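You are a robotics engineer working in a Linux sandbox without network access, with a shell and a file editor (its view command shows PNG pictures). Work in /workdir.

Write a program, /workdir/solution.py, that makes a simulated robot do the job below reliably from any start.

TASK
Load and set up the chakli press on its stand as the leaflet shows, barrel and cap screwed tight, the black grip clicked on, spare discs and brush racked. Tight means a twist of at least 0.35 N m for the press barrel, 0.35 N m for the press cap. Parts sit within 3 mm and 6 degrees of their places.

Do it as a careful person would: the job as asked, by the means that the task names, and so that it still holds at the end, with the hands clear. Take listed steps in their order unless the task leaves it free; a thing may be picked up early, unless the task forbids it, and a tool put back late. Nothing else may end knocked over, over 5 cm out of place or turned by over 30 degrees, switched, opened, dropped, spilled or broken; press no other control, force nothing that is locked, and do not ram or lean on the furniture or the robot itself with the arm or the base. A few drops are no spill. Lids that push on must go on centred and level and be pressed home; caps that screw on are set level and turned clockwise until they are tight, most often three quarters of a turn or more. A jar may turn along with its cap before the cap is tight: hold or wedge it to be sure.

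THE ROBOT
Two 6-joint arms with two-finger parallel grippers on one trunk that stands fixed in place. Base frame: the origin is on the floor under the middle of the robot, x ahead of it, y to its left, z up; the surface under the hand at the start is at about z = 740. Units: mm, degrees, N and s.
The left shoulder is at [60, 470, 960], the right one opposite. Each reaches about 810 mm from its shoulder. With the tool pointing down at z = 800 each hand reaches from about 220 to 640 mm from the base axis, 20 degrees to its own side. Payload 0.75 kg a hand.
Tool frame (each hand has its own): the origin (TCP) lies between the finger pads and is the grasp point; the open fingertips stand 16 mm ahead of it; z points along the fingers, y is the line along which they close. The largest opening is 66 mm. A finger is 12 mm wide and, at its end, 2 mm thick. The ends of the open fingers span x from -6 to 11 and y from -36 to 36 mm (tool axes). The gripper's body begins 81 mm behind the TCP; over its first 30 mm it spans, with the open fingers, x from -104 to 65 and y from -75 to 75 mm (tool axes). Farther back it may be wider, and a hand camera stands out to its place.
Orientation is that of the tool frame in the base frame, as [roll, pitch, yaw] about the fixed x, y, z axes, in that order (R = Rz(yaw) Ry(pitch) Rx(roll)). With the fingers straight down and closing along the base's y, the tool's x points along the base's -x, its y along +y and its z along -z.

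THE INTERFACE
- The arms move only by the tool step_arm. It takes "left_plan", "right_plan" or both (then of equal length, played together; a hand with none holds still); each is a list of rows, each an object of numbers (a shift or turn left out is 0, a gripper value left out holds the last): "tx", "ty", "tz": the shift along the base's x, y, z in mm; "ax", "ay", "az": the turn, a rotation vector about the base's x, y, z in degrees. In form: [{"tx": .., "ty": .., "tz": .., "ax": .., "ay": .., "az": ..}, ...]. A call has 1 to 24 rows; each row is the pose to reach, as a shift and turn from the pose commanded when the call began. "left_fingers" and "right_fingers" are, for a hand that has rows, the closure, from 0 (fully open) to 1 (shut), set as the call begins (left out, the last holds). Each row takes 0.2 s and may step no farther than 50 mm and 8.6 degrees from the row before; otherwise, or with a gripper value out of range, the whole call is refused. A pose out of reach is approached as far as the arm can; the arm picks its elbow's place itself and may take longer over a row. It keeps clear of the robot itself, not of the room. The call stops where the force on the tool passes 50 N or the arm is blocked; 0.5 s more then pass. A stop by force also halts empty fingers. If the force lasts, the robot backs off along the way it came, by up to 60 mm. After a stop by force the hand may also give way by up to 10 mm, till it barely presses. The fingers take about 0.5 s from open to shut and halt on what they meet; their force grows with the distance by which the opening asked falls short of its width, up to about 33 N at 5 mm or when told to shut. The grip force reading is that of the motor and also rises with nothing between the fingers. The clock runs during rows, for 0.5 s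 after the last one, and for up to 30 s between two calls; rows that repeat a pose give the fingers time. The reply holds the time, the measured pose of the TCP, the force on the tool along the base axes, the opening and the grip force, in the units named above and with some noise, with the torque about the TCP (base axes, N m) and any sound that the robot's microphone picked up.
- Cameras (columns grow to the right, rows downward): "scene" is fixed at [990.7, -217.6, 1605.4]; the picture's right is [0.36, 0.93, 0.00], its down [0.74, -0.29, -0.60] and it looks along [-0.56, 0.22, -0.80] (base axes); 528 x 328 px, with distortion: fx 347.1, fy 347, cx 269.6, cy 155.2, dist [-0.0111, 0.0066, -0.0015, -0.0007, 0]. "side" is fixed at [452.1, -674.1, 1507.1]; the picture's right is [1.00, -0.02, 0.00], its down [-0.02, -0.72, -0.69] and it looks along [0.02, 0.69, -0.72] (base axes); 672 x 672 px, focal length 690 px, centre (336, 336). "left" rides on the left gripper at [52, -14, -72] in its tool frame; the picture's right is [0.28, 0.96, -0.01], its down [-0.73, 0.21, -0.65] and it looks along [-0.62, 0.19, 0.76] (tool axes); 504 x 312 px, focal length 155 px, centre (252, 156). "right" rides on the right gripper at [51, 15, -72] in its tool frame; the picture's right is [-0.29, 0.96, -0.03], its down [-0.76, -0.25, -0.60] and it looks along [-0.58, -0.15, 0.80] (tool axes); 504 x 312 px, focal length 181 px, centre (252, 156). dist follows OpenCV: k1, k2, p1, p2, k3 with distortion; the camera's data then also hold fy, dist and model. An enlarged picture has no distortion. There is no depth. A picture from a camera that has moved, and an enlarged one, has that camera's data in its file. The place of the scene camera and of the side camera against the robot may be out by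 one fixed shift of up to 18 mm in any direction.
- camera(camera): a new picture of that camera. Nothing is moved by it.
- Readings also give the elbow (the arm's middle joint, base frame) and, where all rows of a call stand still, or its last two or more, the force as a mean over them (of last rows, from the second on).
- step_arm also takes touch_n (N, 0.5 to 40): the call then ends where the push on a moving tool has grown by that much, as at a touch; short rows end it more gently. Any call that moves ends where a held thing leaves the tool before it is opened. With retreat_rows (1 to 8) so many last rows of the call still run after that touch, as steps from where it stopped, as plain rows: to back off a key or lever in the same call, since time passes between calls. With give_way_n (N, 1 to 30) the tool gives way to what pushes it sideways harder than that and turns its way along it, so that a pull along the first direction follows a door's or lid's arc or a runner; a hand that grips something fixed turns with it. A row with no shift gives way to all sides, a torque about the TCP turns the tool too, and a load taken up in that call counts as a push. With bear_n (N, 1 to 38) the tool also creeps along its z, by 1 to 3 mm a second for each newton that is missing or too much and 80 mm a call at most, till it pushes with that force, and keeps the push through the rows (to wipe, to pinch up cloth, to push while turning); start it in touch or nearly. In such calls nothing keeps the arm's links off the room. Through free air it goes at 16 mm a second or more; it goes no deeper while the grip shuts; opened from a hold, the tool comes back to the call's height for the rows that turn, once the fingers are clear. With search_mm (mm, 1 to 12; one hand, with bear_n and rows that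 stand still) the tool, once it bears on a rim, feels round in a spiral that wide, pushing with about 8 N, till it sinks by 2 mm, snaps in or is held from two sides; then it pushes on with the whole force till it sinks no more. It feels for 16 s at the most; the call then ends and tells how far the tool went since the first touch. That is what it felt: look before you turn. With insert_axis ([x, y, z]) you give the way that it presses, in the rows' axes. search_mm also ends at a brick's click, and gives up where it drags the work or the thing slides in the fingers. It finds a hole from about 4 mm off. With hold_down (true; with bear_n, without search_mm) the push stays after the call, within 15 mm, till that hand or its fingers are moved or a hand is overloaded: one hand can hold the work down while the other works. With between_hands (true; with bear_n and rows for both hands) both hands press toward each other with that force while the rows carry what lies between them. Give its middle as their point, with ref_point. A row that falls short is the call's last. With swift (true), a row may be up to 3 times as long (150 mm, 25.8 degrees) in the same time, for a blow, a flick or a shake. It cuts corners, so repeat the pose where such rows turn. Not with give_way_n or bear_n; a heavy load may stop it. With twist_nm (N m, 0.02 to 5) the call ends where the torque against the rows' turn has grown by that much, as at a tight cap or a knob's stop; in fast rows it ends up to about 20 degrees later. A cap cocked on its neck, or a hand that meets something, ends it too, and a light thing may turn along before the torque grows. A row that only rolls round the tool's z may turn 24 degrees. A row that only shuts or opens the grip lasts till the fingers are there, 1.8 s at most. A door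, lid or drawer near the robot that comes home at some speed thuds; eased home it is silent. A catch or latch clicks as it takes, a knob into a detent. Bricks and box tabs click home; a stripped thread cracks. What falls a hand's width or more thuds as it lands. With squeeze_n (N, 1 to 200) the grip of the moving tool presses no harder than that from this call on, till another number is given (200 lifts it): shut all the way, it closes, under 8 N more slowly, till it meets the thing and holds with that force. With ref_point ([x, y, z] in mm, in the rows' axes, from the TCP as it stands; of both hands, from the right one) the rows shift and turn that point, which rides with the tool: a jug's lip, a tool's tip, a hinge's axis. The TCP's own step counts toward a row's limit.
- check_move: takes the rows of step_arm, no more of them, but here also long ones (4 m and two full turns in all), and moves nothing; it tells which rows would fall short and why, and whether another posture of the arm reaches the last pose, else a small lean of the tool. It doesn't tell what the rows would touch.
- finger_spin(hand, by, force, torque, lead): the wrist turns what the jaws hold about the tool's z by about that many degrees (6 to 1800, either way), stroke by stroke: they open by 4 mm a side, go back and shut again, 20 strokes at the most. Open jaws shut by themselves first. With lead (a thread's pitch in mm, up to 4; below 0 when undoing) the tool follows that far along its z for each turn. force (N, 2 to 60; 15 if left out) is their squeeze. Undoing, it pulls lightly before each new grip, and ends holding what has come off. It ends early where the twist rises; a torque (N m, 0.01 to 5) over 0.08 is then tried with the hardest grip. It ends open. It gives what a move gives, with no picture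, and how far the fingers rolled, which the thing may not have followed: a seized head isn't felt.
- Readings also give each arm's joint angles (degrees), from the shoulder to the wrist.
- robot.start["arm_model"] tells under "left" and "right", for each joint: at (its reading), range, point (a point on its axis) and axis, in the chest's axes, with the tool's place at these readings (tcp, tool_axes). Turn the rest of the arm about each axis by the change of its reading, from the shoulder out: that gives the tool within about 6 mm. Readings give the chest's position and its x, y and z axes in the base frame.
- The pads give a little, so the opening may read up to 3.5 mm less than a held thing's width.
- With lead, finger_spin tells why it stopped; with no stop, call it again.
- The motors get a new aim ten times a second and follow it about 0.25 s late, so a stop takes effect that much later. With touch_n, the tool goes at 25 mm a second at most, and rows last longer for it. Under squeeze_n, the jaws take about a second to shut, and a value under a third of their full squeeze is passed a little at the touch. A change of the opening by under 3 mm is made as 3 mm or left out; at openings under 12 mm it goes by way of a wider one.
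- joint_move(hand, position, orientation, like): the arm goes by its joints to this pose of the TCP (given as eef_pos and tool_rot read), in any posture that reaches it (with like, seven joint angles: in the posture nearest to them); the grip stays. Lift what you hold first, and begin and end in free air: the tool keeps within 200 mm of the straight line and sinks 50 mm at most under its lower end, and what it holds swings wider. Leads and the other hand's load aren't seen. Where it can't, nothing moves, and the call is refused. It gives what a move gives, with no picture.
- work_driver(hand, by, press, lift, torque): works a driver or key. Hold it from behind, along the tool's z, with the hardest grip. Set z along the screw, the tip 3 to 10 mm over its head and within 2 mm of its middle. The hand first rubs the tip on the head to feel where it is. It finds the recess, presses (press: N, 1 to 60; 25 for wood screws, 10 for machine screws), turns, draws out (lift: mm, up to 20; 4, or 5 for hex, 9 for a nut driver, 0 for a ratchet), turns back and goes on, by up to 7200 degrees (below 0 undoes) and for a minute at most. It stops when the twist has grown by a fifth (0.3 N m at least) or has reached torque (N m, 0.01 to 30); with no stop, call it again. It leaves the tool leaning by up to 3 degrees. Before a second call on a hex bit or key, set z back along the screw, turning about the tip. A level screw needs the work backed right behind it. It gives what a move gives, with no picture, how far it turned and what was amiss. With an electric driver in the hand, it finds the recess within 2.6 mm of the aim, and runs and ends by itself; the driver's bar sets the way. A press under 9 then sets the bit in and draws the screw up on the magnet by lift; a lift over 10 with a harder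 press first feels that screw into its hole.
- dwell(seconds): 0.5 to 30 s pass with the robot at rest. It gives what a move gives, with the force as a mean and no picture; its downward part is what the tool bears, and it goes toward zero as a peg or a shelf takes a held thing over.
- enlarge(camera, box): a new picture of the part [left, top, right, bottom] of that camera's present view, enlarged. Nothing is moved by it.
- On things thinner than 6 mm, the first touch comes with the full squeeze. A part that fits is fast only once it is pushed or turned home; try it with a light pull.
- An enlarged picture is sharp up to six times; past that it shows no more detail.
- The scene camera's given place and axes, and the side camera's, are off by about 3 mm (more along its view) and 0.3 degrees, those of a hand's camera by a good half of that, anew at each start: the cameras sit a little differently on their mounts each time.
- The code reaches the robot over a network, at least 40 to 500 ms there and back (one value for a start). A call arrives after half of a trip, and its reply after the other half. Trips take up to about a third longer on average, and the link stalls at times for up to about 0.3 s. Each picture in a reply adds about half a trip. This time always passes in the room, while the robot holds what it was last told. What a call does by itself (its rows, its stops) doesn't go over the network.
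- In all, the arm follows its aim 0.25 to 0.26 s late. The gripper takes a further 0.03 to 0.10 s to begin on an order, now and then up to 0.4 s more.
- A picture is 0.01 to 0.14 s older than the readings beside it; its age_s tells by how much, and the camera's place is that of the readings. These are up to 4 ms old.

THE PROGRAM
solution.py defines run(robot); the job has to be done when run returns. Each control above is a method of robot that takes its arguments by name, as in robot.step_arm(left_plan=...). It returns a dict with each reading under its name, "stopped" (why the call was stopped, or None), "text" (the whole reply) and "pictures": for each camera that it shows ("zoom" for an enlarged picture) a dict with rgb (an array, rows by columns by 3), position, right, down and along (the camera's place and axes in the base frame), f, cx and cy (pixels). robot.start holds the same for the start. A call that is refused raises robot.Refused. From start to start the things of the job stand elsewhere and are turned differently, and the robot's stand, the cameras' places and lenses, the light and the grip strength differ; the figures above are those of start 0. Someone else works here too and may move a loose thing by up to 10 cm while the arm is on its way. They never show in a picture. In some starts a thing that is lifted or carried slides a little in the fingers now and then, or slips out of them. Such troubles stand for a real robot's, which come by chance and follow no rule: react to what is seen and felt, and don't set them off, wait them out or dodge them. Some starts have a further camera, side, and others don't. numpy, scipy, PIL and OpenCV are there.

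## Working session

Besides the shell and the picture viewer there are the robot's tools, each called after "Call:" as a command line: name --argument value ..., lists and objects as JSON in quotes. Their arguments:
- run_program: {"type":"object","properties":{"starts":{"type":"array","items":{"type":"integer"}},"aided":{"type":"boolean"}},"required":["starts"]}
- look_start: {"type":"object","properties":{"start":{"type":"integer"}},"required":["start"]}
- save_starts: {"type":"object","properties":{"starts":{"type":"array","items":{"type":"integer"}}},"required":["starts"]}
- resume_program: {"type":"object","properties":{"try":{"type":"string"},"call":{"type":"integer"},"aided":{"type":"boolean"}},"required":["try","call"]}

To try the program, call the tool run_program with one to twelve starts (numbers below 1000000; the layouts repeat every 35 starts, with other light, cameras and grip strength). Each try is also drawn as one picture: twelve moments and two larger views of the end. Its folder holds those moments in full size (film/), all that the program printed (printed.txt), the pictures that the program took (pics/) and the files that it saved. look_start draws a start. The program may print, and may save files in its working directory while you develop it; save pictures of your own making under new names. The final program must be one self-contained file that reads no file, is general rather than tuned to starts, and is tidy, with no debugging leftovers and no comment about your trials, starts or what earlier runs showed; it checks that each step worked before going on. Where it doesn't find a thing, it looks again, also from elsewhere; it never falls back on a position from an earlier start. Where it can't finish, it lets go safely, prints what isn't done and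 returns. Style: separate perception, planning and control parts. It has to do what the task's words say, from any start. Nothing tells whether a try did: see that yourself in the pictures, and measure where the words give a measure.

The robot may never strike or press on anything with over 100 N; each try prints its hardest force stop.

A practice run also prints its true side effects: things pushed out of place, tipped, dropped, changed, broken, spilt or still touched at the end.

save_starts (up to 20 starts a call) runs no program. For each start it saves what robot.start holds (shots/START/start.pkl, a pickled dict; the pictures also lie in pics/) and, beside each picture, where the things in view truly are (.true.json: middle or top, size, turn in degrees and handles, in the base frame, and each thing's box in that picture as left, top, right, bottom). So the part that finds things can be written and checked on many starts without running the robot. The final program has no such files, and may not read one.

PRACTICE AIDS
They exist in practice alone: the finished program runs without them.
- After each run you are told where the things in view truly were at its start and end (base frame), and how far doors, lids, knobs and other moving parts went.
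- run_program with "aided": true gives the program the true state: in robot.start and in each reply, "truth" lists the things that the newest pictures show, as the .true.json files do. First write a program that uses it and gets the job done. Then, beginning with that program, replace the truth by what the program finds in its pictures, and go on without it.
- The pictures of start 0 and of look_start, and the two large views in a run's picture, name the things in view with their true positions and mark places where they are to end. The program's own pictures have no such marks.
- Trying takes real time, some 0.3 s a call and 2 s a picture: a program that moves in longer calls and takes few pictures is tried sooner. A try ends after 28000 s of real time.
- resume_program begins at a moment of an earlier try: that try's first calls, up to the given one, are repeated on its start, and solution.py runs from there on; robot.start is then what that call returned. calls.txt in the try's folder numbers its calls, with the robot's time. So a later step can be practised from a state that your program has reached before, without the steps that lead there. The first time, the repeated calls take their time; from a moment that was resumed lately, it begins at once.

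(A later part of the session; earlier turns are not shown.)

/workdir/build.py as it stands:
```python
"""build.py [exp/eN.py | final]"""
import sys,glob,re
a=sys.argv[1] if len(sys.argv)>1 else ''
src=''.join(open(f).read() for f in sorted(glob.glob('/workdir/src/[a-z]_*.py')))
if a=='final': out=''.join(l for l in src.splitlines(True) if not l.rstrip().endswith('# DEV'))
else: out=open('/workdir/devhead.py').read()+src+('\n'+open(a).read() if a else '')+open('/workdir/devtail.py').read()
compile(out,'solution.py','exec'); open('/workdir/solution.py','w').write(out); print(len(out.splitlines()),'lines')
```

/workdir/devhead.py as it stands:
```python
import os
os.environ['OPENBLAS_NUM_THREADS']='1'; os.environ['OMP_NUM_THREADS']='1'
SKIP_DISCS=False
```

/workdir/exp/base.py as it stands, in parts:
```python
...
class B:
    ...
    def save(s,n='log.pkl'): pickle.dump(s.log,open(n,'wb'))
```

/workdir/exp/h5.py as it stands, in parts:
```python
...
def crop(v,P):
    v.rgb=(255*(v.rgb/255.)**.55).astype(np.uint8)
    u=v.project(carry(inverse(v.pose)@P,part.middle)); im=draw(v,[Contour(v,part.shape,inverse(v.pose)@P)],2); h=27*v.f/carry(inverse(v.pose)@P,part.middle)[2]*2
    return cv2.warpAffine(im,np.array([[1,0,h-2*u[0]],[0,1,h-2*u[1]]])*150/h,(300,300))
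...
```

Call:
run_program --starts '[175,180,185,182]' --aided true

```text
start 175: the program ran to its end; ended at 15 s after 10 calls; force stops 0; side effects: none; picture: runs/051_start175/film.png
truly, at the start (base frame, mm): press stand middle [443.0, -49.0, 763.0], turned 11.0 degrees; steel press disc middle [485.0, -364.0, 775.0], turned 92.0 degrees; steel press disc middle [515.0, -362.0, 775.0], turned 92.0 degrees; steel press disc middle [545.0, -361.0, 775.0], turned 92.0 degrees; steel press disc middle [576.0, -360.0, 775.0], turned 92.0 degrees; steel press disc middle [606.0, -359.0, 775.0], turned 92.0 degrees; steel press disc middle [636.0, -357.0, 775.0], turned 92.0 degrees; six sided press ring middle [536.0, 157.0, 760.0], turned 96.0 degrees; brass star disc middle [442.0, -271.0, 762.0], turned 55.0 degrees; dough roll middle [409.0, 297.0, 781.0], turned 97.0 degrees; press plunger middle [484.0, 222.0, 796.0], turned 31.0 degrees; steel wing grip middle [357.0, 193.0, 762.0], turned -91.0 degrees; blue disc brush middle [615.0, -284.0, 795.0], turned 88.0 degrees; press barrel middle [620.0, 378.0, 767.0], turned 29.0 degrees; press cap middle [480.0, 110.0, 765.0], turned 47.0 degrees; black palm grip middle [547.0, -250.0, 766.0], turned 60.0 degrees
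truly, at the end (base frame, mm): press stand middle [443.0, -49.0, 763.0], turned 11.0 degrees; steel press disc middle [485.0, -364.0, 775.0], turned 92.0 degrees; steel press disc middle [515.0, -362.0, 775.0], turned 92.0 degrees; steel press disc middle [545.0, -361.0, 775.0], turned 92.0 degrees; steel press disc middle [576.0, -360.0, 775.0], turned 92.0 degrees; steel press disc middle [606.0, -359.0, 775.0], turned 92.0 degrees; steel press disc middle [636.0, -357.0, 775.0], turned 92.0 degrees; six sided press ring middle [536.0, 157.0, 760.0], turned 96.0 degrees; brass star disc middle [442.0, -271.0, 762.0], turned 55.0 degrees; dough roll middle [409.0, 297.0, 781.0], turned 97.0 degrees; press plunger middle [484.0, 222.0, 796.0], turned 31.0 degrees; steel wing grip middle [357.0, 193.0, 762.0], turned -91.0 degrees; blue disc brush middle [615.0, -284.0, 795.0], turned 88.0 degrees; press barrel middle [620.0, 378.0, 767.0], turned 29.0 degrees; press cap middle [480.0, 110.0, 765.0], turned 47.0 degrees; black palm grip middle [547.0, -250.0, 766.0], turned 60.0 degrees

start 180: the program ran to its end; ended at 13 s after 10 calls; force stops 0; side effects: none; picture: runs/051_start180/film.png
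truly, at the start (base frame, mm): press stand middle [441.0, 119.0, 769.0], turned -5.0 degrees; steel press disc middle [429.0, -222.0, 781.0], turned 98.0 degrees; steel press disc middle [459.0, -218.0, 781.0], turned 98.0 degrees; steel press disc middle [489.0, -214.0, 781.0], turned 98.0 degrees; steel press disc middle [519.0, -210.0, 781.0], turned 98.0 degrees; steel press disc middle [549.0, -206.0, 781.0], turned 98.0 degrees; steel press disc middle [579.0, -202.0, 781.0], turned 98.0 degrees; six sided press ring middle [535.0, 309.0, 767.0], turned -149.0 degrees; brass star disc middle [378.0, -132.0, 768.0], turned -75.0 degrees; dough roll middle [306.0, 470.0, 787.0], turned -58.0 degrees; press plunger middle [553.0, 421.0, 802.0], turned -126.0 degrees; steel wing grip middle [336.0, 375.0, 768.0], turned -89.0 degrees; blue disc brush middle [537.0, -125.0, 801.0], turned -136.0 degrees; press barrel middle [512.0, 481.0, 784.0], turned 169.0 degrees; press cap middle [445.0, 264.0, 772.0], turned 156.0 degrees; black palm grip middle [456.0, -94.0, 772.0], turned -76.0 degrees
truly, at the end (base frame, mm): press stand middle [441.0, 119.0, 769.0], turned -5.0 degrees; steel press disc middle [429.0, -222.0, 781.0], turned 98.0 degrees; steel press disc middle [459.0, -218.0, 781.0], turned 98.0 degrees; steel press disc middle [489.0, -214.0, 781.0], turned 98.0 degrees; steel press disc middle [519.0, -210.0, 781.0], turned 98.0 degrees; steel press disc middle [549.0, -206.0, 781.0], turned 98.0 degrees; steel press disc middle [579.0, -202.0, 781.0], turned 98.0 degrees; six sided press ring middle [535.0, 309.0, 767.0], turned -149.0 degrees; brass star disc middle [378.0, -132.0, 768.0], turned -75.0 degrees; dough roll middle [306.0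, 470.0, 787.0], turned -58.0 degrees; press plunger middle [553.0, 421.0, 802.0], turned -126.0 degrees; steel wing grip middle [336.0, 375.0, 768.0], turned -89.0 degrees; blue disc brush middle [537.0, -125.0, 801.0], turned -136.0 degrees; press barrel middle [512.0, 481.0, 784.0], turned 169.0 degrees; press cap middle [445.0, 264.0, 772.0], turned 156.0 degrees; black palm grip middle [456.0, -94.0, 772.0], turned -76.0 degrees

start 185: the program ran to its end; ended at 14 s after 10 calls; force stops 0; side effects: none; picture: runs/051_start185/film.png
truly, at the start (base frame, mm): press stand middle [455.0, 82.0, 765.0], turned -103.0 degrees; steel press disc middle [350.0, -258.0, 776.0], turned 94.0 degrees; steel press disc middle [378.0, -256.0, 776.0], turned 94.0 degrees; steel press disc middle [407.0, -254.0, 776.0], turned 94.0 degrees; steel press disc middle [436.0, -252.0, 776.0], turned 94.0 degrees; steel press disc middle [465.0, -250.0, 776.0], turned 94.0 degrees; steel press disc middle [494.0, -249.0, 776.0], turned 94.0 degrees; six sided press ring middle [496.0, 260.0, 764.0], turned -92.0 degrees; brass star disc middle [303.0, -171.0, 764.0], turned 78.0 degrees; dough roll middle [335.0, 225.0, 783.0], turned -31.0 degrees; press plunger middle [343.0, 543.0, 755.0], turned 111.0 degrees; steel wing grip middle [308.0, 340.0, 767.0], turned 92.0 degrees; blue disc brush middle [451.0, -151.0, 795.0], turned -165.0 degrees; press barrel middle [447.0, 403.0, 781.0], turned 15.0 degrees; press cap middle [381.0, 261.0, 769.0], turned 136.0 degrees; black palm grip middle [399.0, -163.0, 768.0], turned -1.0 degrees
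truly, at the end (base frame, mm): press stand middle [455.0, 82.0, 765.0], turned -103.0 degrees; steel press disc middle [350.0, -258.0, 776.0], turned 94.0 degrees; steel press disc middle [378.0, -256.0, 776.0], turned 94.0 degrees; steel press disc middle [407.0, -254.0, 776.0], turned 94.0 degrees; steel press disc middle [436.0, -252.0, 776.0], turned 94.0 degrees; steel press disc middle [465.0, -250.0, 776.0], turned 94.0 degrees; steel press disc middle [494.0, -249.0, 776.0], turned 94.0 degrees; six sided press ring middle [496.0, 260.0, 764.0], turned -92.0 degrees; brass star disc middle [303.0, -171.0, 764.0], turned 78.0 degrees; dough roll middle [335.0, 225.0, 783.0], turned -31.0 degrees; press plunger middle [343.0, 543.0, 755.0], turned 111.0 degrees; steel wing grip middle [308.0, 340.0, 767.0], turned 92.0 degrees; blue disc brush middle [451.0, -151.0, 795.0], turned -165.0 degrees; press barrel middle [447.0, 403.0, 781.0], turned 15.0 degrees; press cap middle [381.0, 261.0, 769.0], turned 136.0 degrees; black palm grip middle [399.0, -163.0, 768.0], turned -1.0 degrees

start 182: the program ran to its end; ended at 15 s after 10 calls; force stops 0; side effects: none; picture: runs/051_start182/film.png
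truly, at the start (base frame, mm): press stand middle [449.0, -83.0, 769.0], turned -69.0 degrees; steel press disc middle [415.0, -423.0, 779.0], turned 98.0 degrees; steel press disc middle [443.0, -419.0, 779.0], turned 98.0 degrees; steel press disc middle [472.0, -416.0, 779.0], turned 98.0 degrees; steel press disc middle [500.0, -412.0, 779.0], turned 98.0 degrees; steel press disc middle [529.0, -408.0, 779.0], turned 98.0 degrees; steel press disc middle [557.0, -404.0, 779.0], turned 98.0 degrees; six sided press ring middle [536.0, 89.0, 767.0], turned -61.0 degrees; brass star disc middle [368.0, -339.0, 768.0], turned -84.0 degrees; dough roll middle [327.0, 289.0, 787.0], turned 171.0 degrees; press plunger middle [471.0, 289.0, 801.0], turned -85.0 degrees; steel wing grip middle [344.0, 199.0, 770.0], turned 71.0 degrees; blue disc brush middle [531.0, -296.0, 799.0], turned -143.0 degrees; press barrel middle [475.0, 232.0, 784.0], turned -6.0 degrees; press cap middle [422.0, 130.0, 772.0], turned 44.0 degrees; black palm grip middle [443.0, -314.0, 771.0], turned -97.0 degrees
truly, at the end (base frame, mm): press stand middle [449.0, -83.0, 769.0], turned -69.0 degrees; steel press disc middle [415.0, -423.0, 779.0], turned 98.0 degrees; steel press disc middle [443.0, -419.0, 779.0], turned 98.0 degrees; steel press disc middle [472.0, -416.0, 779.0], turned 98.0 degrees; steel press disc middle [500.0, -412.0, 779.0], turned 98.0 degrees; steel press disc middle [529.0, -408.0, 779.0], turned 98.0 degrees; steel press disc middle [557.0, -404.0, 779.0], turned 98.0 degrees; six sided press ring middle [536.0, 89.0, 767.0], turned -61.0 degrees; brass star disc middle [368.0, -339.0, 768.0], turned -84.0 degrees; dough roll middle [327.0, 289.0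, 787.0], turned 171.0 degrees; press plunger middle [471.0, 289.0, 801.0], turned -85.0 degrees; steel wing grip middle [344.0, 199.0, 770.0], turned 71.0 degrees; blue disc brush middle [531.0, -296.0, 799.0], turned -143.0 degrees; press barrel middle [475.0, 232.0, 784.0], turned -6.0 degrees; press cap middle [422.0, 130.0, 772.0], turned 44.0 degrees; black palm grip middle [443.0, -314.0, 771.0], turned -97.0 degrees
```

```bash
cd /workdir && python build.py; ls runs/051_start175/pics | head -20; cat mont.py; python mont.py v/a.png 2 1 $(for s in 175 180 182 185; do ls runs/051_start$s/pics/*zoom*.png | head -1; done)
```

```text
2797 lines
000_left.json
000_left.png
000_right.json
000_right.png
000_scene.json
000_scene.png
000_side.json
000_side.png
006_zoom.json
006_zoom.png
007_zoom.json
007_zoom.png
008_zoom.json
008_zoom.png
009_zoom.json
009_zoom.png
010_zoom.json
010_zoom.png
import sys
from PIL import Image, ImageDraw
# usage: mont.py out cols scale files...
out=sys.argv[1]; cols=int(sys.argv[2]); sc=float(sys.argv[3]); fs=sys.argv[4:]
ims=[Image.open(f).convert('RGB') for f in fs]
ims=[i.resize((int(i.width*sc),int(i.height*sc)),Image.LANCZOS) for i in ims]
w=max(i.width for i in ims);h=max(i.height for i in ims)
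M=Image.new('RGB',(w*cols,h*((len(ims)+cols-1)//cols)))
for k,i in enumerate(ims):
    ImageDraw.Draw(i).text((2,2),fs[k].split('/')[-1],fill=(255,0,255))
    M.paste(i,(w*(k%cols),h*(k//cols)))
M.save(out,quality=92)
```

View /workdir/v/a.png

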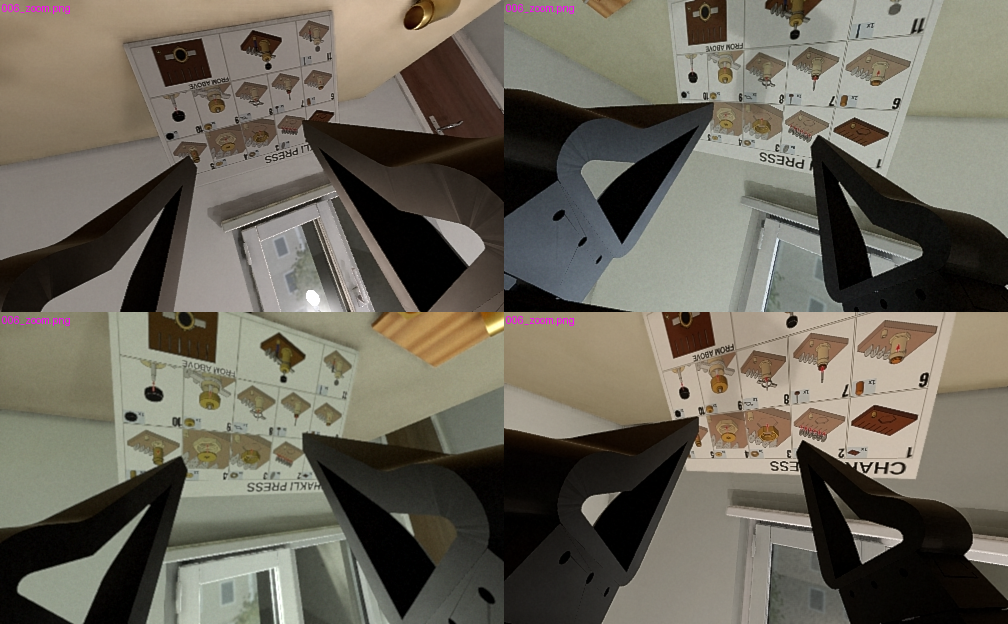

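```bash
cd /workdir && python - <<'EOF'
from PIL import Image
fs=['runs/051_start180/pics/007_zoom.png','runs/051_start182/pics/007_zoom.png','runs/051_start185/pics/007_zoom.png','runs/051_start175/pics/007_zoom.png']
M=Image.new('RGB',(1512,936))
for k,f in enumerate(fs): M.paste(Image.open(f).convert('RGB').rotate(180).resize((756,468),Image.LANCZOS),(756*(k%2),468*(k//2)))
M.save('v/a.jpg',quality=90)
EOF
```

```text
(no output)
```

View /workdir/v/a.jpg

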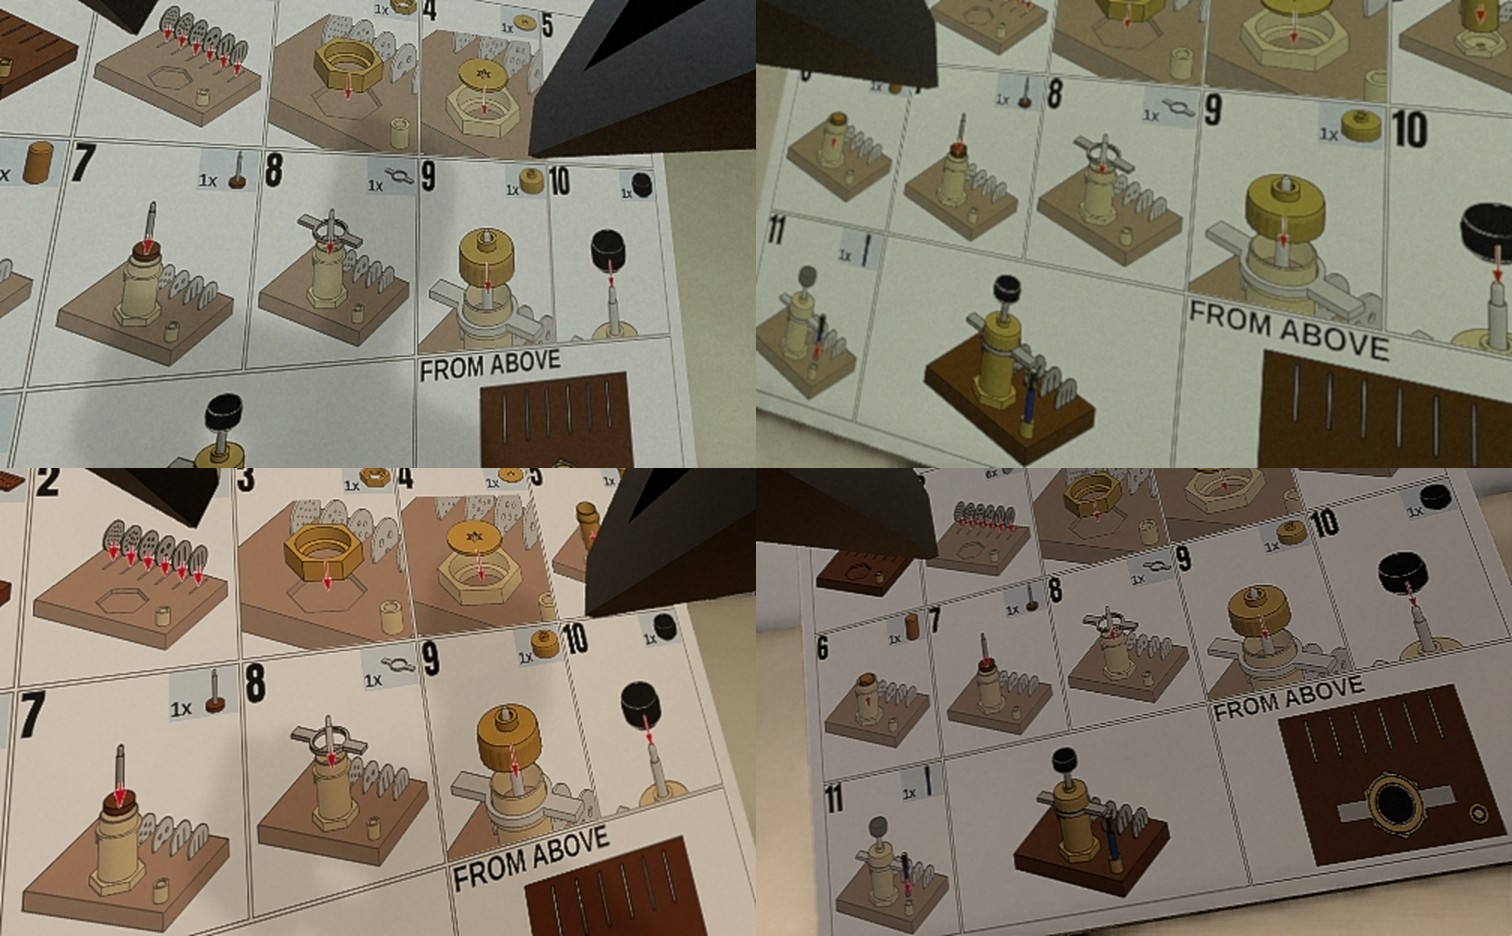

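```bash
cd /workdir && python - <<'EOF'
from PIL import Image
a=Image.open('runs/051_start185/pics/007_zoom.png').convert('RGB').rotate(180)
M=Image.new('RGB',(1400,900))
M.paste(a.crop((50,20,160,90)).resize((700,445),Image.LANCZOS),(0,0))
M.paste(a.crop((60,205,170,275)).resize((700,445),Image.LANCZOS),(700,0))
M.paste(a.crop((180,5,290,75)).resize((700,445),Image.LANCZOS),(0,450))
b=Image.open('start0/pics/000_right.png').convert('RGB'); M.paste(b.resize((700,433),Image.LANCZOS),(700,450))
M.save('v/a.jpg',quality=90)
EOF
```

```text
(no output)
```

View /workdir/v/a.jpg

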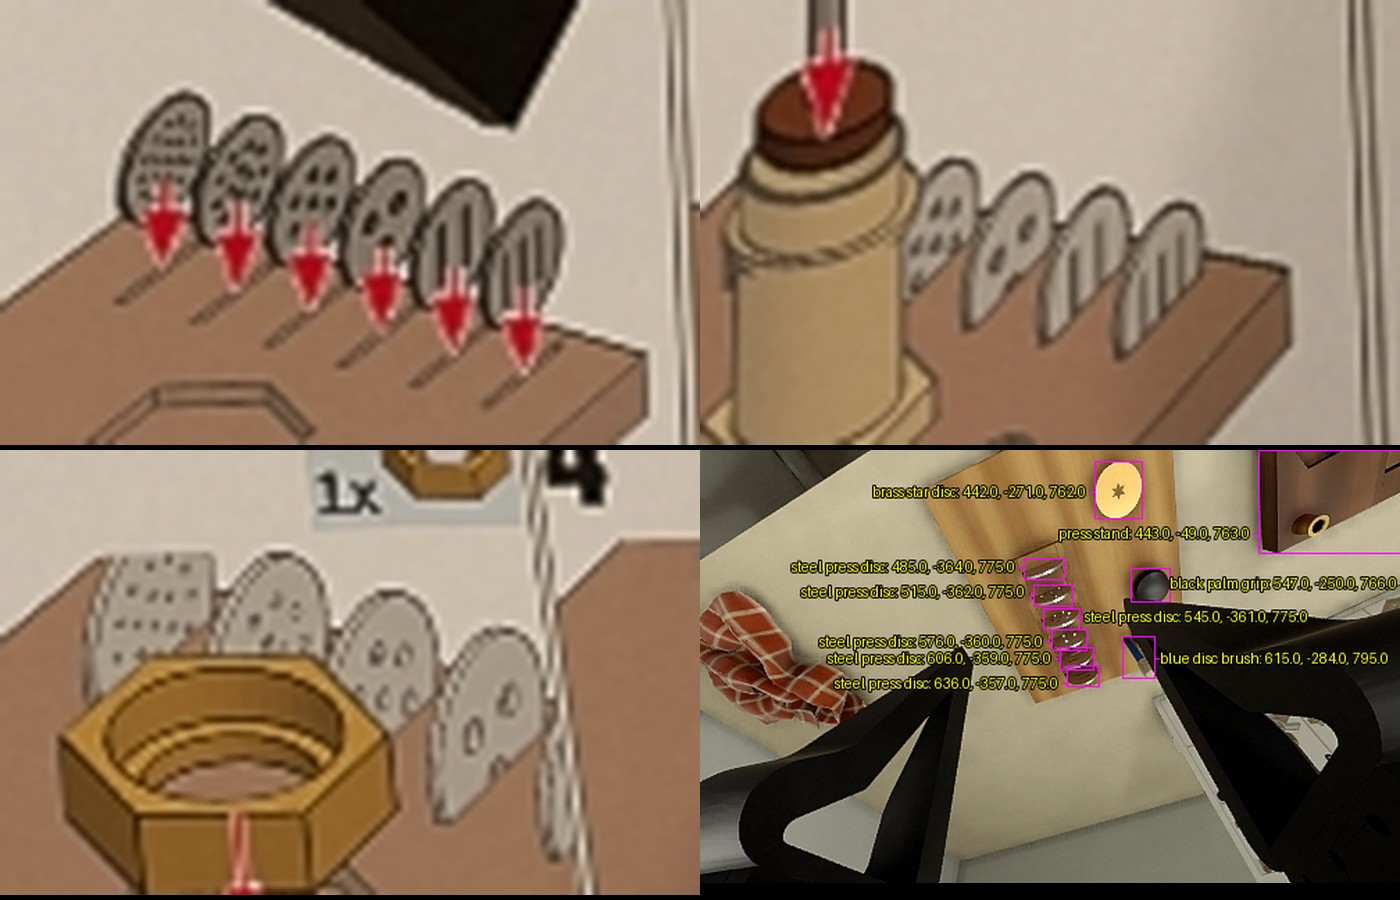

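Call:
run_program --starts '[188,189,190,192,193,194,195,196,197,198,199,200]' --aided true

```text
start 188: the program ran to its end; ended at 306 s after 178 calls; force stops 1, the hardest at 50 N; side effects: none; picture: runs/052_start188/film.png
truly, at the start (base frame, mm): press stand middle [421.0, -86.0, 755.0], turned -7.0 degrees; steel press disc middle [320.0, -444.0, 766.0], turned 86.0 degrees; steel press disc middle [368.0, -440.0, 766.0], turned 92.0 degrees; steel press disc middle [397.0, -439.0, 766.0], turned 92.0 degrees; steel press disc middle [426.0, -439.0, 766.0], turned 92.0 degrees; steel press disc middle [455.0, -438.0, 766.0], turned 92.0 degrees; steel press disc middle [484.0, -437.0, 766.0], turned 92.0 degrees; six sided press ring middle [516.0, 109.0, 754.0], turned -130.0 degrees; brass star disc middle [297.0, -347.0, 754.0], turned 119.0 degrees; dough roll middle [326.0, 71.0, 773.0], turned -159.0 degrees; press plunger middle [349.0, 310.0, 788.0], turned -141.0 degrees; steel wing grip middle [317.0, 200.0, 756.0], turned 92.0 degrees; blue disc brush middle [446.0, -344.0, 785.0], turned -29.0 degrees; press barrel middle [512.0, 190.0, 771.0], turned -26.0 degrees; press cap middle [418.0, 111.0, 759.0], turned 21.0 degrees; black palm grip middle [374.0, -340.0, 757.0], turned -88.0 degrees
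truly, at the end (base frame, mm): press stand middle [366.0, -37.0, 755.0], turned -6.0 degrees; steel press disc middle [320.0, -444.0, 766.0], turned 86.0 degrees; steel press disc middle [368.0, -440.0, 766.0], turned 92.0 degrees; steel press disc middle [397.0, -439.0, 766.0], turned 92.0 degrees; steel press disc middle [426.0, -439.0, 766.0], turned 92.0 degrees; steel press disc middle [455.0, -438.0, 766.0], turned 92.0 degrees; steel press disc middle [484.0, -437.0, 766.0], turned 92.0 degrees; six sided press ring middle [516.0, 109.0, 754.0], turned -130.0 degrees; brass star disc middle [297.0, -347.0, 754.0], turned 119.0 degrees; dough roll middle [326.0, 71.0, 773.0], turned -159.0 degrees; press plunger middle [349.0, 310.0, 788.0], turned -141.0 degrees; steel wing grip middle [317.0, 200.0, 756.0], turned 92.0 degrees; blue disc brush middle [446.0, -344.0, 785.0], turned -29.0 degrees; press barrel middle [512.0, 190.0, 771.0], turned -26.0 degrees; press cap middle [418.0, 111.0, 759.0], turned 21.0 degrees; black palm grip middle [374.0, -340.0, 757.0], turned -88.0 degrees
Stopped, because the spare disc cannot be reached. Not done: spare disc, spare disc, spare disc, spare disc, spare disc, spare disc, ring, star disc, barrel, dough, plunger, wing grip, cap, black grip, brush.

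start 189: the program ran to its end; ended at 1589 s after 857 calls; force stops 0; side effects: none; picture: runs/052_start189/film.png
truly, at the start (base frame, mm): press stand middle [510.0, 1.0, 771.0], turned -84.0 degrees; steel press disc middle [374.0, -279.0, 782.0], turned 90.0 degrees; steel press disc middle [403.0, -279.0, 782.0], turned 90.0 degrees; steel press disc middle [432.0, -279.0, 782.0], turned 90.0 degrees; steel press disc middle [462.0, -279.0, 782.0], turned 90.0 degrees; steel press disc middle [491.0, -279.0, 782.0], turned 90.0 degrees; steel press disc middle [521.0, -279.0, 782.0], turned 90.0 degrees; six sided press ring middle [575.0, 250.0, 770.0], turned -23.0 degrees; brass star disc middle [332.0, -185.0, 770.0], turned 91.0 degrees; dough roll middle [506.0, 411.0, 790.0], turned -59.0 degrees; press plunger middle [496.0, 319.0, 804.0], turned -118.0 degrees; steel wing grip middle [379.0, 315.0, 772.0], turned 106.0 degrees; blue disc brush middle [493.0, -200.0, 802.0], turned -6.0 degrees; press barrel middle [617.0, 336.0, 787.0], turned -68.0 degrees; press cap middle [482.0, 231.0, 775.0], turned 129.0 degrees; black palm grip middle [377.0, 16.0, 762.0], turned 67.0 degrees
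truly, at the end (base frame, mm): press stand middle [340.0, -10.0, 771.0], turned -81.0 degrees; steel press disc middle [375.0, 66.0, 782.0], turned 10.0 degrees; steel press disc middle [379.0, 38.0, 782.0], turned -171.0 degrees; steel press disc middle [382.0, 12.0, 782.0], turned -170.0 degrees; steel press disc middle [386.0, -16.0, 782.0], turned -171.0 degrees; steel press disc middle [392.0, -42.0, 782.0], turned 9.0 degrees; steel press disc middle [396.0, -70.0, 782.0], turned 10.0 degrees; six sided press ring middle [311.0, -14.0, 776.0], turned -22.0 degrees; brass star disc middle [312.0, -14.0, 774.0], turned 98.0 degrees; dough roll middle [311.0, -15.0, 804.0], turned -124.0 degrees; press plunger middle [312.0, -15.0, 875.0], turned -172.0 degrees; steel wing grip middle [312.0, -15.0, 847.0], turned 99.0 degrees; blue disc brush middle [303.0, -96.0, 816.0], turned 24.0 degrees; press barrel middle [311.0, -14.0, 819.0], turned -56.0 degrees; press cap middle [311.0, -14.0, 864.0], turned -25.0 degrees; black palm grip middle [312.0, -15.0, 918.0], turned 80.0 degrees

start 190: the program ran to its end; ended at 1577 s after 877 calls; force stops 0; side effects: none; picture: runs/052_start190/film.png
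truly, at the start (base frame, mm): press stand middle [555.0, -115.0, 756.0], turned -1.0 degrees; steel press disc middle [427.0, -414.0, 767.0], turned 97.0 degrees; steel press disc middle [476.0, -394.0, 768.0], turned 98.0 degrees; steel press disc middle [506.0, -390.0, 768.0], turned 98.0 degrees; steel press disc middle [537.0, -386.0, 768.0], turned 98.0 degrees; steel press disc middle [568.0, -381.0, 768.0], turned 98.0 degrees; steel press disc middle [618.0, -360.0, 767.0], turned 103.0 degrees; six sided press ring middle [583.0, 154.0, 754.0], turned -3.0 degrees; brass star disc middle [394.0, -311.0, 755.0], turned 107.0 degrees; dough roll middle [382.0, 312.0, 774.0], turned 62.0 degrees; press plunger middle [650.0, 292.0, 777.0], turned 3.0 degrees; steel wing grip middle [379.0, 199.0, 756.0], turned 114.0 degrees; blue disc brush middle [570.0, -284.0, 788.0], turned -69.0 degrees; press barrel middle [574.0, 312.0, 772.0], turned 92.0 degrees; press cap middle [568.0, 18.0, 746.0], turned -82.0 degrees; black palm grip middle [471.0, -303.0, 758.0], turned 108.0 degrees
truly, at the end (base frame, mm): press stand middle [429.0, -49.0, 756.0], turned -5.0 degrees; steel press disc middle [361.0, 5.0, 768.0], turned 85.0 degrees; steel press disc middle [390.0, 2.0, 768.0], turned 85.0 degrees; steel press disc middle [419.0, -2.0, 767.0], turned 85.0 degrees; steel press disc middle [449.0, -2.0, 768.0], turned 85.0 degrees; steel press disc middle [477.0, -4.0, 768.0], turned 85.0 degrees; steel press disc middle [506.0, -7.0, 768.0], turned 85.0 degrees; six sided press ring middle [427.0, -80.0, 761.0], turned -127.0 degrees; brass star disc middle [427.0, -80.0, 759.0], turned 120.0 degrees; dough roll middle [428.0, -80.0, 790.0], turned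 -164.0 degrees; press plunger middle [427.0, -81.0, 866.0], turned -72.0 degrees; steel wing grip middle [427.0, -80.0, 836.0], turned -3.0 degrees; blue disc brush middle [508.0, -110.0, 803.0], turned 6.0 degrees; press barrel middle [427.0, -80.0, 806.0], turned 149.0 degrees; press cap middle [427.0, -80.0, 854.0], turned 21.0 degrees; black palm grip middle [427.0, -81.0, 911.0], turned 132.0 degrees

start 192: the program ran to its end; ended at 1696 s after 868 calls; force stops 0; side effects: none; picture: runs/052_start192/film.png
truly, at the start (base frame, mm): press stand middle [448.0, -31.0, 766.0], turned 104.0 degrees; steel press disc middle [412.0, -315.0, 778.0], turned 87.0 degrees; steel press disc middle [442.0, -317.0, 778.0], turned 87.0 degrees; steel press disc middle [472.0, -318.0, 778.0], turned 87.0 degrees; steel press disc middle [502.0, -320.0, 778.0], turned 87.0 degrees; steel press disc middle [531.0, -321.0, 778.0], turned 87.0 degrees; steel press disc middle [561.0, -322.0, 778.0], turned 87.0 degrees; six sided press ring middle [534.0, 193.0, 765.0], turned 89.0 degrees; brass star disc middle [381.0, -225.0, 766.0], turned 116.0 degrees; dough roll middle [630.0, 345.0, 761.0], turned 94.0 degrees; press plunger middle [436.0, 320.0, 800.0], turned 110.0 degrees; steel wing grip middle [334.0, 224.0, 768.0], turned 85.0 degrees; blue disc brush middle [541.0, -243.0, 798.0], turned -96.0 degrees; press barrel middle [501.0, 328.0, 781.0], turned 170.0 degrees; press cap middle [450.0, 151.0, 770.0], turned 45.0 degrees; black palm grip middle [453.0, -210.0, 769.0], turned 25.0 degrees
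truly, at the end (base frame, mm): press stand middle [357.0, -29.0, 766.0], turned 105.0 degrees; steel press disc middle [331.0, -109.0, 778.0], turned 16.0 degrees; steel press disc middle [323.0, -82.0, 778.0], turned 16.0 degrees; steel press disc middle [316.0, -54.0, 778.0], turned 15.0 degrees; steel press disc middle [309.0, -29.0, 778.0], turned 16.0 degrees; steel press disc middle [301.0, -1.0, 778.0], turned -165.0 degrees; steel press disc middle [293.0, 27.0, 778.0], turned -164.0 degrees; six sided press ring middle [385.0, -21.0, 771.0], turned 43.0 degrees; brass star disc middle [386.0, -22.0, 770.0], turned 73.0 degrees; dough roll middle [387.0, -21.0, 799.0], turned -117.0 degrees; press plunger middle [385.0, -22.0, 872.0], turned 34.0 degrees; steel wing grip middle [386.0, -21.0, 843.0], turned 105.0 degrees; blue disc brush middle [386.0, 61.0, 812.0], turned -80.0 degrees; press barrel middle [385.0, -21.0, 814.0], turned -10.0 degrees; press cap middle [385.0, -21.0, 860.0], turned -46.0 degrees; black palm grip middle [385.0, -22.0, 915.0], turned 71.0 degrees

start 193: the program ran to its end; ended at 1549 s after 732 calls; force stops 0; side effects: none; picture: runs/052_start193/film.png
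truly, at the start (base frame, mm): press stand middle [479.0, 46.0, 771.0], turned 160.0 degrees; steel press disc middle [455.0, -244.0, 782.0], turned 90.0 degrees; steel press disc middle [486.0, -244.0, 782.0], turned 90.0 degrees; steel press disc middle [517.0, -245.0, 782.0], turned 90.0 degrees; steel press disc middle [548.0, -245.0, 782.0], turned 90.0 degrees; steel press disc middle [579.0, -245.0, 782.0], turned 90.0 degrees; steel press disc middle [610.0, -245.0, 782.0], turned 90.0 degrees; six sided press ring middle [582.0, 254.0, 768.0], turned -97.0 degrees; brass star disc middle [411.0, -152.0, 770.0], turned 123.0 degrees; dough roll middle [470.0, 299.0, 788.0], turned -138.0 degrees; press plunger middle [365.0, 411.0, 804.0], turned 107.0 degrees; steel wing grip middle [376.0, 308.0, 769.0], turned 109.0 degrees; blue disc brush middle [588.0, -175.0, 803.0], turned -15.0 degrees; press barrel middle [580.0, 421.0, 786.0], turned 176.0 degrees; press cap middle [479.0, 206.0, 773.0], turned -130.0 degrees; black palm grip middle [514.0, -144.0, 773.0], turned 108.0 degrees
truly, at the end (base frame, mm): press stand middle [429.0, 53.0, 771.0], turned 161.0 degrees; steel press disc middle [484.0, -15.0, 782.0], turned 71.0 degrees; steel press disc middle [456.0, -5.0, 782.0], turned 71.0 degrees; steel press disc middle [428.0, 4.0, 783.0], turned 71.0 degrees; steel press disc middle [400.0, 14.0, 782.0], turned 71.0 degrees; steel press disc middle [373.0, 20.0, 783.0], turned 71.0 degrees; steel press disc middle [345.0, 30.0, 782.0], turned -109.0 degrees; six sided press ring middle [439.0, 82.0, 776.0], turned 159.0 degrees; brass star disc middle [439.0, 82.0, 774.0], turned 65.0 degrees; dough roll middle [439.0, 82.0, 805.0],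 turned -179.0 degrees; press plunger middle [439.0, 82.0, 881.0], turned 115.0 degrees; steel wing grip middle [439.0, 82.0, 851.0], turned 155.0 degrees; blue disc brush middle [588.0, -175.0, 803.0], turned -15.0 degrees; press barrel middle [439.0, 82.0, 821.0], turned -74.0 degrees; press cap middle [439.0, 82.0, 869.0], turned 118.0 degrees; black palm grip middle [514.0, -144.0, 773.0], turned 108.0 degrees
Stopped, because the wing grip has turned along with the cap. Not done: cap, black grip, brush.

start 194: the program ran to its end; ended at 1585 s after 961 calls; force stops 0; side effects: none; picture: runs/052_start194/film.png
truly, at the start (base frame, mm): press stand middle [455.0, -22.0, 770.0], turned 4.0 degrees; steel press disc middle [400.0, -317.0, 782.0], turned 98.0 degrees; steel press disc middle [431.0, -313.0, 782.0], turned 98.0 degrees; steel press disc middle [462.0, -308.0, 782.0], turned 98.0 degrees; steel press disc middle [493.0, -304.0, 782.0], turned 98.0 degrees; steel press disc middle [524.0, -300.0, 782.0], turned 98.0 degrees; steel press disc middle [555.0, -295.0, 782.0], turned 98.0 degrees; six sided press ring middle [490.0, 113.0, 756.0], turned 175.0 degrees; brass star disc middle [345.0, -231.0, 770.0], turned -100.0 degrees; dough roll middle [369.0, 396.0, 788.0], turned 147.0 degrees; press plunger middle [402.0, 318.0, 804.0], turned -28.0 degrees; steel wing grip middle [328.0, 280.0, 769.0], turned -101.0 degrees; blue disc brush middle [526.0, -202.0, 803.0], turned -155.0 degrees; press barrel middle [510.0, 308.0, 786.0], turned 18.0 degrees; press cap middle [443.0, 194.0, 773.0], turned 47.0 degrees; black palm grip middle [423.0, -228.0, 773.0], turned 33.0 degrees
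truly, at the end (base frame, mm): press stand middle [376.0, -18.0, 770.0], turned -2.0 degrees; steel press disc middle [305.0, 32.0, 782.0], turned 88.0 degrees; steel press disc middle [335.0, 31.0, 782.0], turned 88.0 degrees; steel press disc middle [363.0, 29.0, 782.0], turned 88.0 degrees; steel press disc middle [393.0, 31.0, 782.0], turned 88.0 degrees; steel press disc middle [422.0, 30.0, 782.0], turned 88.0 degrees; steel press disc middle [451.0, 26.0, 782.0], turned 88.0 degrees; six sided press ring middle [375.0, -49.0, 776.0], turned 118.0 degrees; brass star disc middle [375.0, -48.0, 774.0], turned -86.0 degrees; dough roll middle [378.0, -49.0, 805.0], turned 175.0 degrees; press plunger middle [375.0, -49.0, 881.0], turned -15.0 degrees; steel wing grip middle [376.0, -49.0, 851.0], turned 1.0 degrees; blue disc brush middle [458.0, -75.0, 818.0], turned -69.0 degrees; press barrel middle [375.0, -49.0, 821.0], turned 35.0 degrees; press cap middle [375.0, -49.0, 868.0], turned 150.0 degrees; black palm grip middle [375.0, -49.0, 926.0], turned 36.0 degrees

start 195: the program ran to its end; ended at 1454 s after 857 calls; force stops 0; side effects: none; picture: runs/052_start195/film.png
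truly, at the start (base frame, mm): press stand middle [502.0, -1.0, 762.0], turned -101.0 degrees; steel press disc middle [373.0, -282.0, 773.0], turned 84.0 degrees; steel press disc middle [404.0, -285.0, 773.0], turned 84.0 degrees; steel press disc middle [435.0, -288.0, 773.0], turned 84.0 degrees; steel press disc middle [466.0, -292.0, 773.0], turned 84.0 degrees; steel press disc middle [496.0, -295.0, 773.0], turned 84.0 degrees; steel press disc middle [527.0, -298.0, 773.0], turned 84.0 degrees; six sided press ring middle [548.0, 229.0, 759.0], turned -94.0 degrees; brass star disc middle [342.0, -179.0, 761.0], turned -112.0 degrees; dough roll middle [425.0, 324.0, 780.0], turned 88.0 degrees; press plunger middle [500.0, 282.0, 795.0], turned 3.0 degrees; steel wing grip middle [342.0, 274.0, 761.0], turned 75.0 degrees; blue disc brush middle [504.0, -204.0, 794.0], turned 95.0 degrees; press barrel middle [561.0, 375.0, 774.0], turned -70.0 degrees; press cap middle [467.0, 194.0, 764.0], turned -33.0 degrees; black palm grip middle [434.0, -205.0, 764.0], turned -24.0 degrees
truly, at the end (base frame, mm): press stand middle [358.0, 5.0, 762.0], turned -103.0 degrees; steel press disc middle [422.0, 63.0, 774.0], turned 167.0 degrees; steel press disc middle [413.0, 36.0, 774.0], turned 167.0 degrees; steel press disc middle [407.0, 8.0, 774.0], turned 167.0 degrees; steel press disc middle [400.0, -20.0, 773.0], turned 167.0 degrees; steel press disc middle [393.0, -48.0, 774.0], turned 167.0 degrees; steel press disc middle [387.0, -76.0, 774.0], turned 167.0 degrees; six sided press ring middle [328.0, 12.0, 767.0], turned -105.0 degrees; brass star disc middle [327.0, 13.0, 765.0], turned -147.0 degrees; dough roll middle [327.0, 10.0, 796.0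], turned 44.0 degrees; press plunger middle [328.0, 12.0, 871.0], turned -22.0 degrees; steel wing grip middle [329.0, 11.0, 842.0], turned 80.0 degrees; blue disc brush middle [287.0, -63.0, 809.0], turned 120.0 degrees; press barrel middle [328.0, 12.0, 812.0], turned -1.0 degrees; press cap middle [328.0, 12.0, 859.0], turned -61.0 degrees; black palm grip middle [328.0, 12.0, 916.0], turned 2.0 degrees

start 196: the program ran to its end; ended at 1754 s after 882 calls; force stops 0; side effects: none; picture: runs/052_start196/film.png
truly, at the start (base frame, mm): press stand middle [498.0, 115.0, 769.0], turned -102.0 degrees; steel press disc middle [398.0, -228.0, 780.0], turned 87.0 degrees; steel press disc middle [455.0, -215.0, 780.0], turned 99.0 degrees; steel press disc middle [484.0, -210.0, 780.0], turned 99.0 degrees; steel press disc middle [512.0, -206.0, 780.0], turned 99.0 degrees; steel press disc middle [541.0, -201.0, 780.0], turned 99.0 degrees; steel press disc middle [589.0, -180.0, 780.0], turned 103.0 degrees; six sided press ring middle [519.0, 302.0, 768.0], turned 57.0 degrees; brass star disc middle [370.0, -139.0, 768.0], turned -100.0 degrees; dough roll middle [415.0, 362.0, 788.0], turned -160.0 degrees; press plunger middle [474.0, 410.0, 802.0], turned -87.0 degrees; steel wing grip middle [320.0, 366.0, 771.0], turned 89.0 degrees; blue disc brush middle [540.0, -91.0, 800.0], turned 133.0 degrees; press barrel middle [561.0, 404.0, 785.0], turned 109.0 degrees; press cap middle [416.0, 297.0, 773.0], turned 159.0 degrees; black palm grip middle [448.0, -135.0, 772.0], turned -59.0 degrees
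truly, at the end (base frame, mm): press stand middle [368.0, 60.0, 769.0], turned -100.0 degrees; steel press disc middle [425.0, 119.0, 780.0], turned 169.0 degrees; steel press disc middle [420.0, 92.0, 780.0], turned 170.0 degrees; steel press disc middle [413.0, 66.0, 780.0], turned 170.0 degrees; steel press disc middle [410.0, 40.0, 780.0], turned 170.0 degrees; steel press disc middle [404.0, 12.0, 780.0], turned 170.0 degrees; steel press disc middle [400.0, -14.0, 780.0], turned 170.0 degrees; six sided press ring middle [340.0, 66.0, 774.0], turned 18.0 degrees; brass star disc middle [339.0, 66.0, 772.0], turned -162.0 degrees; dough roll middle [339.0, 66.0, 801.0], turned 169.0 degrees; press plunger middle [340.0, 66.0, 871.0], turned -130.0 degrees; steel wing grip middle [339.0, 66.0, 844.0], turned 80.0 degrees; blue disc brush middle [305.0, -6.0, 813.0], turned 160.0 degrees; press barrel middle [340.0, 66.0, 816.0], turned -50.0 degrees; press cap middle [340.0, 66.0, 860.0], turned 40.0 degrees; black palm grip middle [340.0, 66.0, 913.0], turned -80.0 degrees

start 197: the program ran to its end; ended at 1360 s after 797 calls; force stops 0; side effects: none; picture: runs/052_start197/film.png
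truly, at the start (base frame, mm): press stand middle [412.0, -26.0, 756.0], turned -44.0 degrees; steel press disc middle [417.0, -340.0, 767.0], turned 95.0 degrees; steel press disc middle [465.0, -350.0, 767.0], turned 94.0 degrees; steel press disc middle [493.0, -348.0, 767.0], turned 94.0 degrees; steel press disc middle [522.0, -346.0, 767.0], turned 94.0 degrees; steel press disc middle [550.0, -344.0, 767.0], turned 94.0 degrees; steel press disc middle [597.0, -333.0, 767.0], turned 96.0 degrees; six sided press ring middle [537.0, 141.0, 754.0], turned -149.0 degrees; brass star disc middle [395.0, -265.0, 755.0], turned 118.0 degrees; dough roll middle [491.0, 422.0, 751.0], turned 174.0 degrees; press plunger middle [434.0, 249.0, 787.0], turned -81.0 degrees; steel wing grip middle [355.0, 235.0, 756.0], turned 87.0 degrees; blue disc brush middle [570.0, -243.0, 786.0], turned -149.0 degrees; press barrel middle [589.0, 369.0, 766.0], turned 43.0 degrees; press cap middle [462.0, 171.0, 759.0], turned 76.0 degrees; black palm grip middle [465.0, -271.0, 758.0], turned -55.0 degrees
truly, at the end (base frame, mm): press stand middle [414.0, -23.0, 756.0], turned -44.0 degrees; steel press disc middle [397.0, 54.0, 767.0], turned 46.0 degrees; steel press disc middle [415.0, 35.0, 767.0], turned 46.0 degrees; steel press disc middle [435.0, 18.0, 767.0], turned 46.0 degrees; steel press disc middle [453.0, -2.0, 767.0], turned 45.0 degrees; steel press disc middle [472.0, -20.0, 767.0], turned 46.0 degrees; steel press disc middle [493.0, -37.0, 767.0], turned 46.0 degrees; six sided press ring middle [395.0, -44.0, 761.0], turned -165.0 degrees; brass star disc middle [394.0, -44.0, 759.0], turned 174.0 degrees; dough roll middle [394.0, -44.0, 788.0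], turned 164.0 degrees; press plunger middle [395.0, -45.0, 857.0], turned -166.0 degrees; steel wing grip middle [394.0, -44.0, 829.0], turned -43.0 degrees; blue disc brush middle [435.0, -111.0, 799.0], turned -82.0 degrees; press barrel middle [395.0, -44.0, 802.0], turned 125.0 degrees; press cap middle [395.0, -44.0, 845.0], turned 73.0 degrees; black palm grip middle [395.0, -45.0, 898.0], turned -48.0 degrees

start 198: the simulator could not run this start; take another

start 199: the program ran to its end; ended at 1526 s after 864 calls; force stops 0; side effects: none; picture: runs/052_start199/film.png
truly, at the start (base frame, mm): press stand middle [466.0, -42.0, 764.0], turned -11.0 degrees; steel press disc middle [402.0, -321.0, 774.0], turned 82.0 degrees; steel press disc middle [430.0, -325.0, 774.0], turned 82.0 degrees; steel press disc middle [458.0, -329.0, 774.0], turned 82.0 degrees; steel press disc middle [486.0, -333.0, 774.0], turned 82.0 degrees; steel press disc middle [514.0, -337.0, 774.0], turned 82.0 degrees; steel press disc middle [542.0, -341.0, 774.0], turned 82.0 degrees; six sided press ring middle [522.0, 180.0, 762.0], turned 31.0 degrees; brass star disc middle [378.0, -224.0, 763.0], turned 73.0 degrees; dough roll middle [437.0, 339.0, 781.0], turned 115.0 degrees; press plunger middle [478.0, 244.0, 795.0], turned 50.0 degrees; steel wing grip middle [336.0, 244.0, 764.0], turned -98.0 degrees; blue disc brush middle [518.0, -248.0, 793.0], turned 165.0 degrees; press barrel middle [517.0, 361.0, 776.0], turned 37.0 degrees; press cap middle [428.0, 177.0, 767.0], turned 97.0 degrees; black palm grip middle [436.0, -239.0, 766.0], turned 78.0 degrees
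truly, at the end (base frame, mm): press stand middle [375.0, -24.0, 764.0], turned -17.0 degrees; steel press disc middle [324.0, 35.0, 774.0], turned 73.0 degrees; steel press disc middle [349.0, 28.0, 774.0], turned 73.0 degrees; steel press disc middle [375.0, 23.0, 774.0], turned 73.0 degrees; steel press disc middle [400.0, 15.0, 774.0], turned 73.0 degrees; steel press disc middle [451.0, 0.0, 774.0], turned 73.0 degrees; six sided press ring middle [367.0, -51.0, 768.0], turned -139.0 degrees; brass star disc middle [366.0, -52.0, 767.0], turned 131.0 degrees; dough roll middle [367.0, -51.0, 795.0], turned -142.0 degrees; press plunger middle [367.0, -51.0, 864.0], turned -19.0 degrees; steel wing grip middle [367.0, -52.0, 836.0], turned 164.0 degrees; blue disc brush middle [433.0, -93.0, 806.0], turned -114.0 degrees; press barrel middle [367.0, -51.0, 809.0], turned -89.0 degrees; press cap middle [367.0, -51.0, 852.0], turned 9.0 degrees; black palm grip middle [367.0, -51.0, 905.0], turned 100.0 degrees; napkin middle [398.0, -737.0, 756.0], its own corners [[441.0, -686.0, 742.0], [474.0, -768.0, 761.0], [436.0, -845.0, 742.0], [283.0, -670.0, 742.0]], 38% lying open

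start 200: the program ran to its end; ended at 1625 s after 933 calls; force stops 0; side effects: none; picture: runs/052_start200/film.png
truly, at the start (base frame, mm): press stand middle [559.0, -128.0, 756.0], turned -92.0 degrees; steel press disc middle [436.0, -409.0, 767.0], turned 81.0 degrees; steel press disc middle [466.0, -414.0, 767.0], turned 81.0 degrees; steel press disc middle [496.0, -419.0, 767.0], turned 81.0 degrees; steel press disc middle [526.0, -424.0, 767.0], turned 81.0 degrees; steel press disc middle [556.0, -429.0, 767.0], turned 81.0 degrees; steel press disc middle [586.0, -434.0, 767.0], turned 81.0 degrees; six sided press ring middle [608.0, 156.0, 754.0], turned 104.0 degrees; brass star disc middle [414.0, -305.0, 755.0], turned 67.0 degrees; dough roll middle [499.0, 172.0, 774.0], turned 97.0 degrees; press plunger middle [431.0, 280.0, 789.0], turned -68.0 degrees; steel wing grip middle [412.0, 163.0, 756.0], turned 111.0 degrees; blue disc brush middle [582.0, -362.0, 788.0], turned -90.0 degrees; press barrel middle [597.0, 280.0, 772.0], turned 14.0 degrees; press cap middle [524.0, 113.0, 759.0], turned -68.0 degrees; black palm grip middle [392.0, -148.0, 746.0], turned 146.0 degrees
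truly, at the end (base frame, mm): press stand middle [435.0, -86.0, 756.0], turned -87.0 degrees; steel press disc middle [479.0, -11.0, 767.0], turned -177.0 degrees; steel press disc middle [480.0, -40.0, 767.0], turned -177.0 degrees; steel press disc middle [483.0, -68.0, 767.0], turned -177.0 degrees; steel press disc middle [482.0, -97.0, 767.0], turned -177.0 degrees; steel press disc middle [486.0, -125.0, 767.0], turned 3.0 degrees; steel press disc middle [487.0, -154.0, 767.0], turned 3.0 degrees; six sided press ring middle [405.0, -87.0, 761.0], turned 91.0 degrees; brass star disc middle [405.0, -88.0, 759.0], turned 78.0 degrees; dough roll middle [405.0, -88.0, 790.0], turned 22.0 degrees; press plunger middle [405.0, -88.0, 864.0], turned 131.0 degrees; steel wing grip middle [405.0, -87.0, 834.0], turned 91.0 degrees; blue disc brush middle [387.0, -169.0, 802.0], turned -46.0 degrees; press barrel middle [405.0, -87.0, 805.0], turned -56.0 degrees; press cap middle [405.0, -87.0, 852.0], turned 110.0 degrees; black palm grip middle [405.0, -88.0, 908.0], turned 145.0 degrees
```

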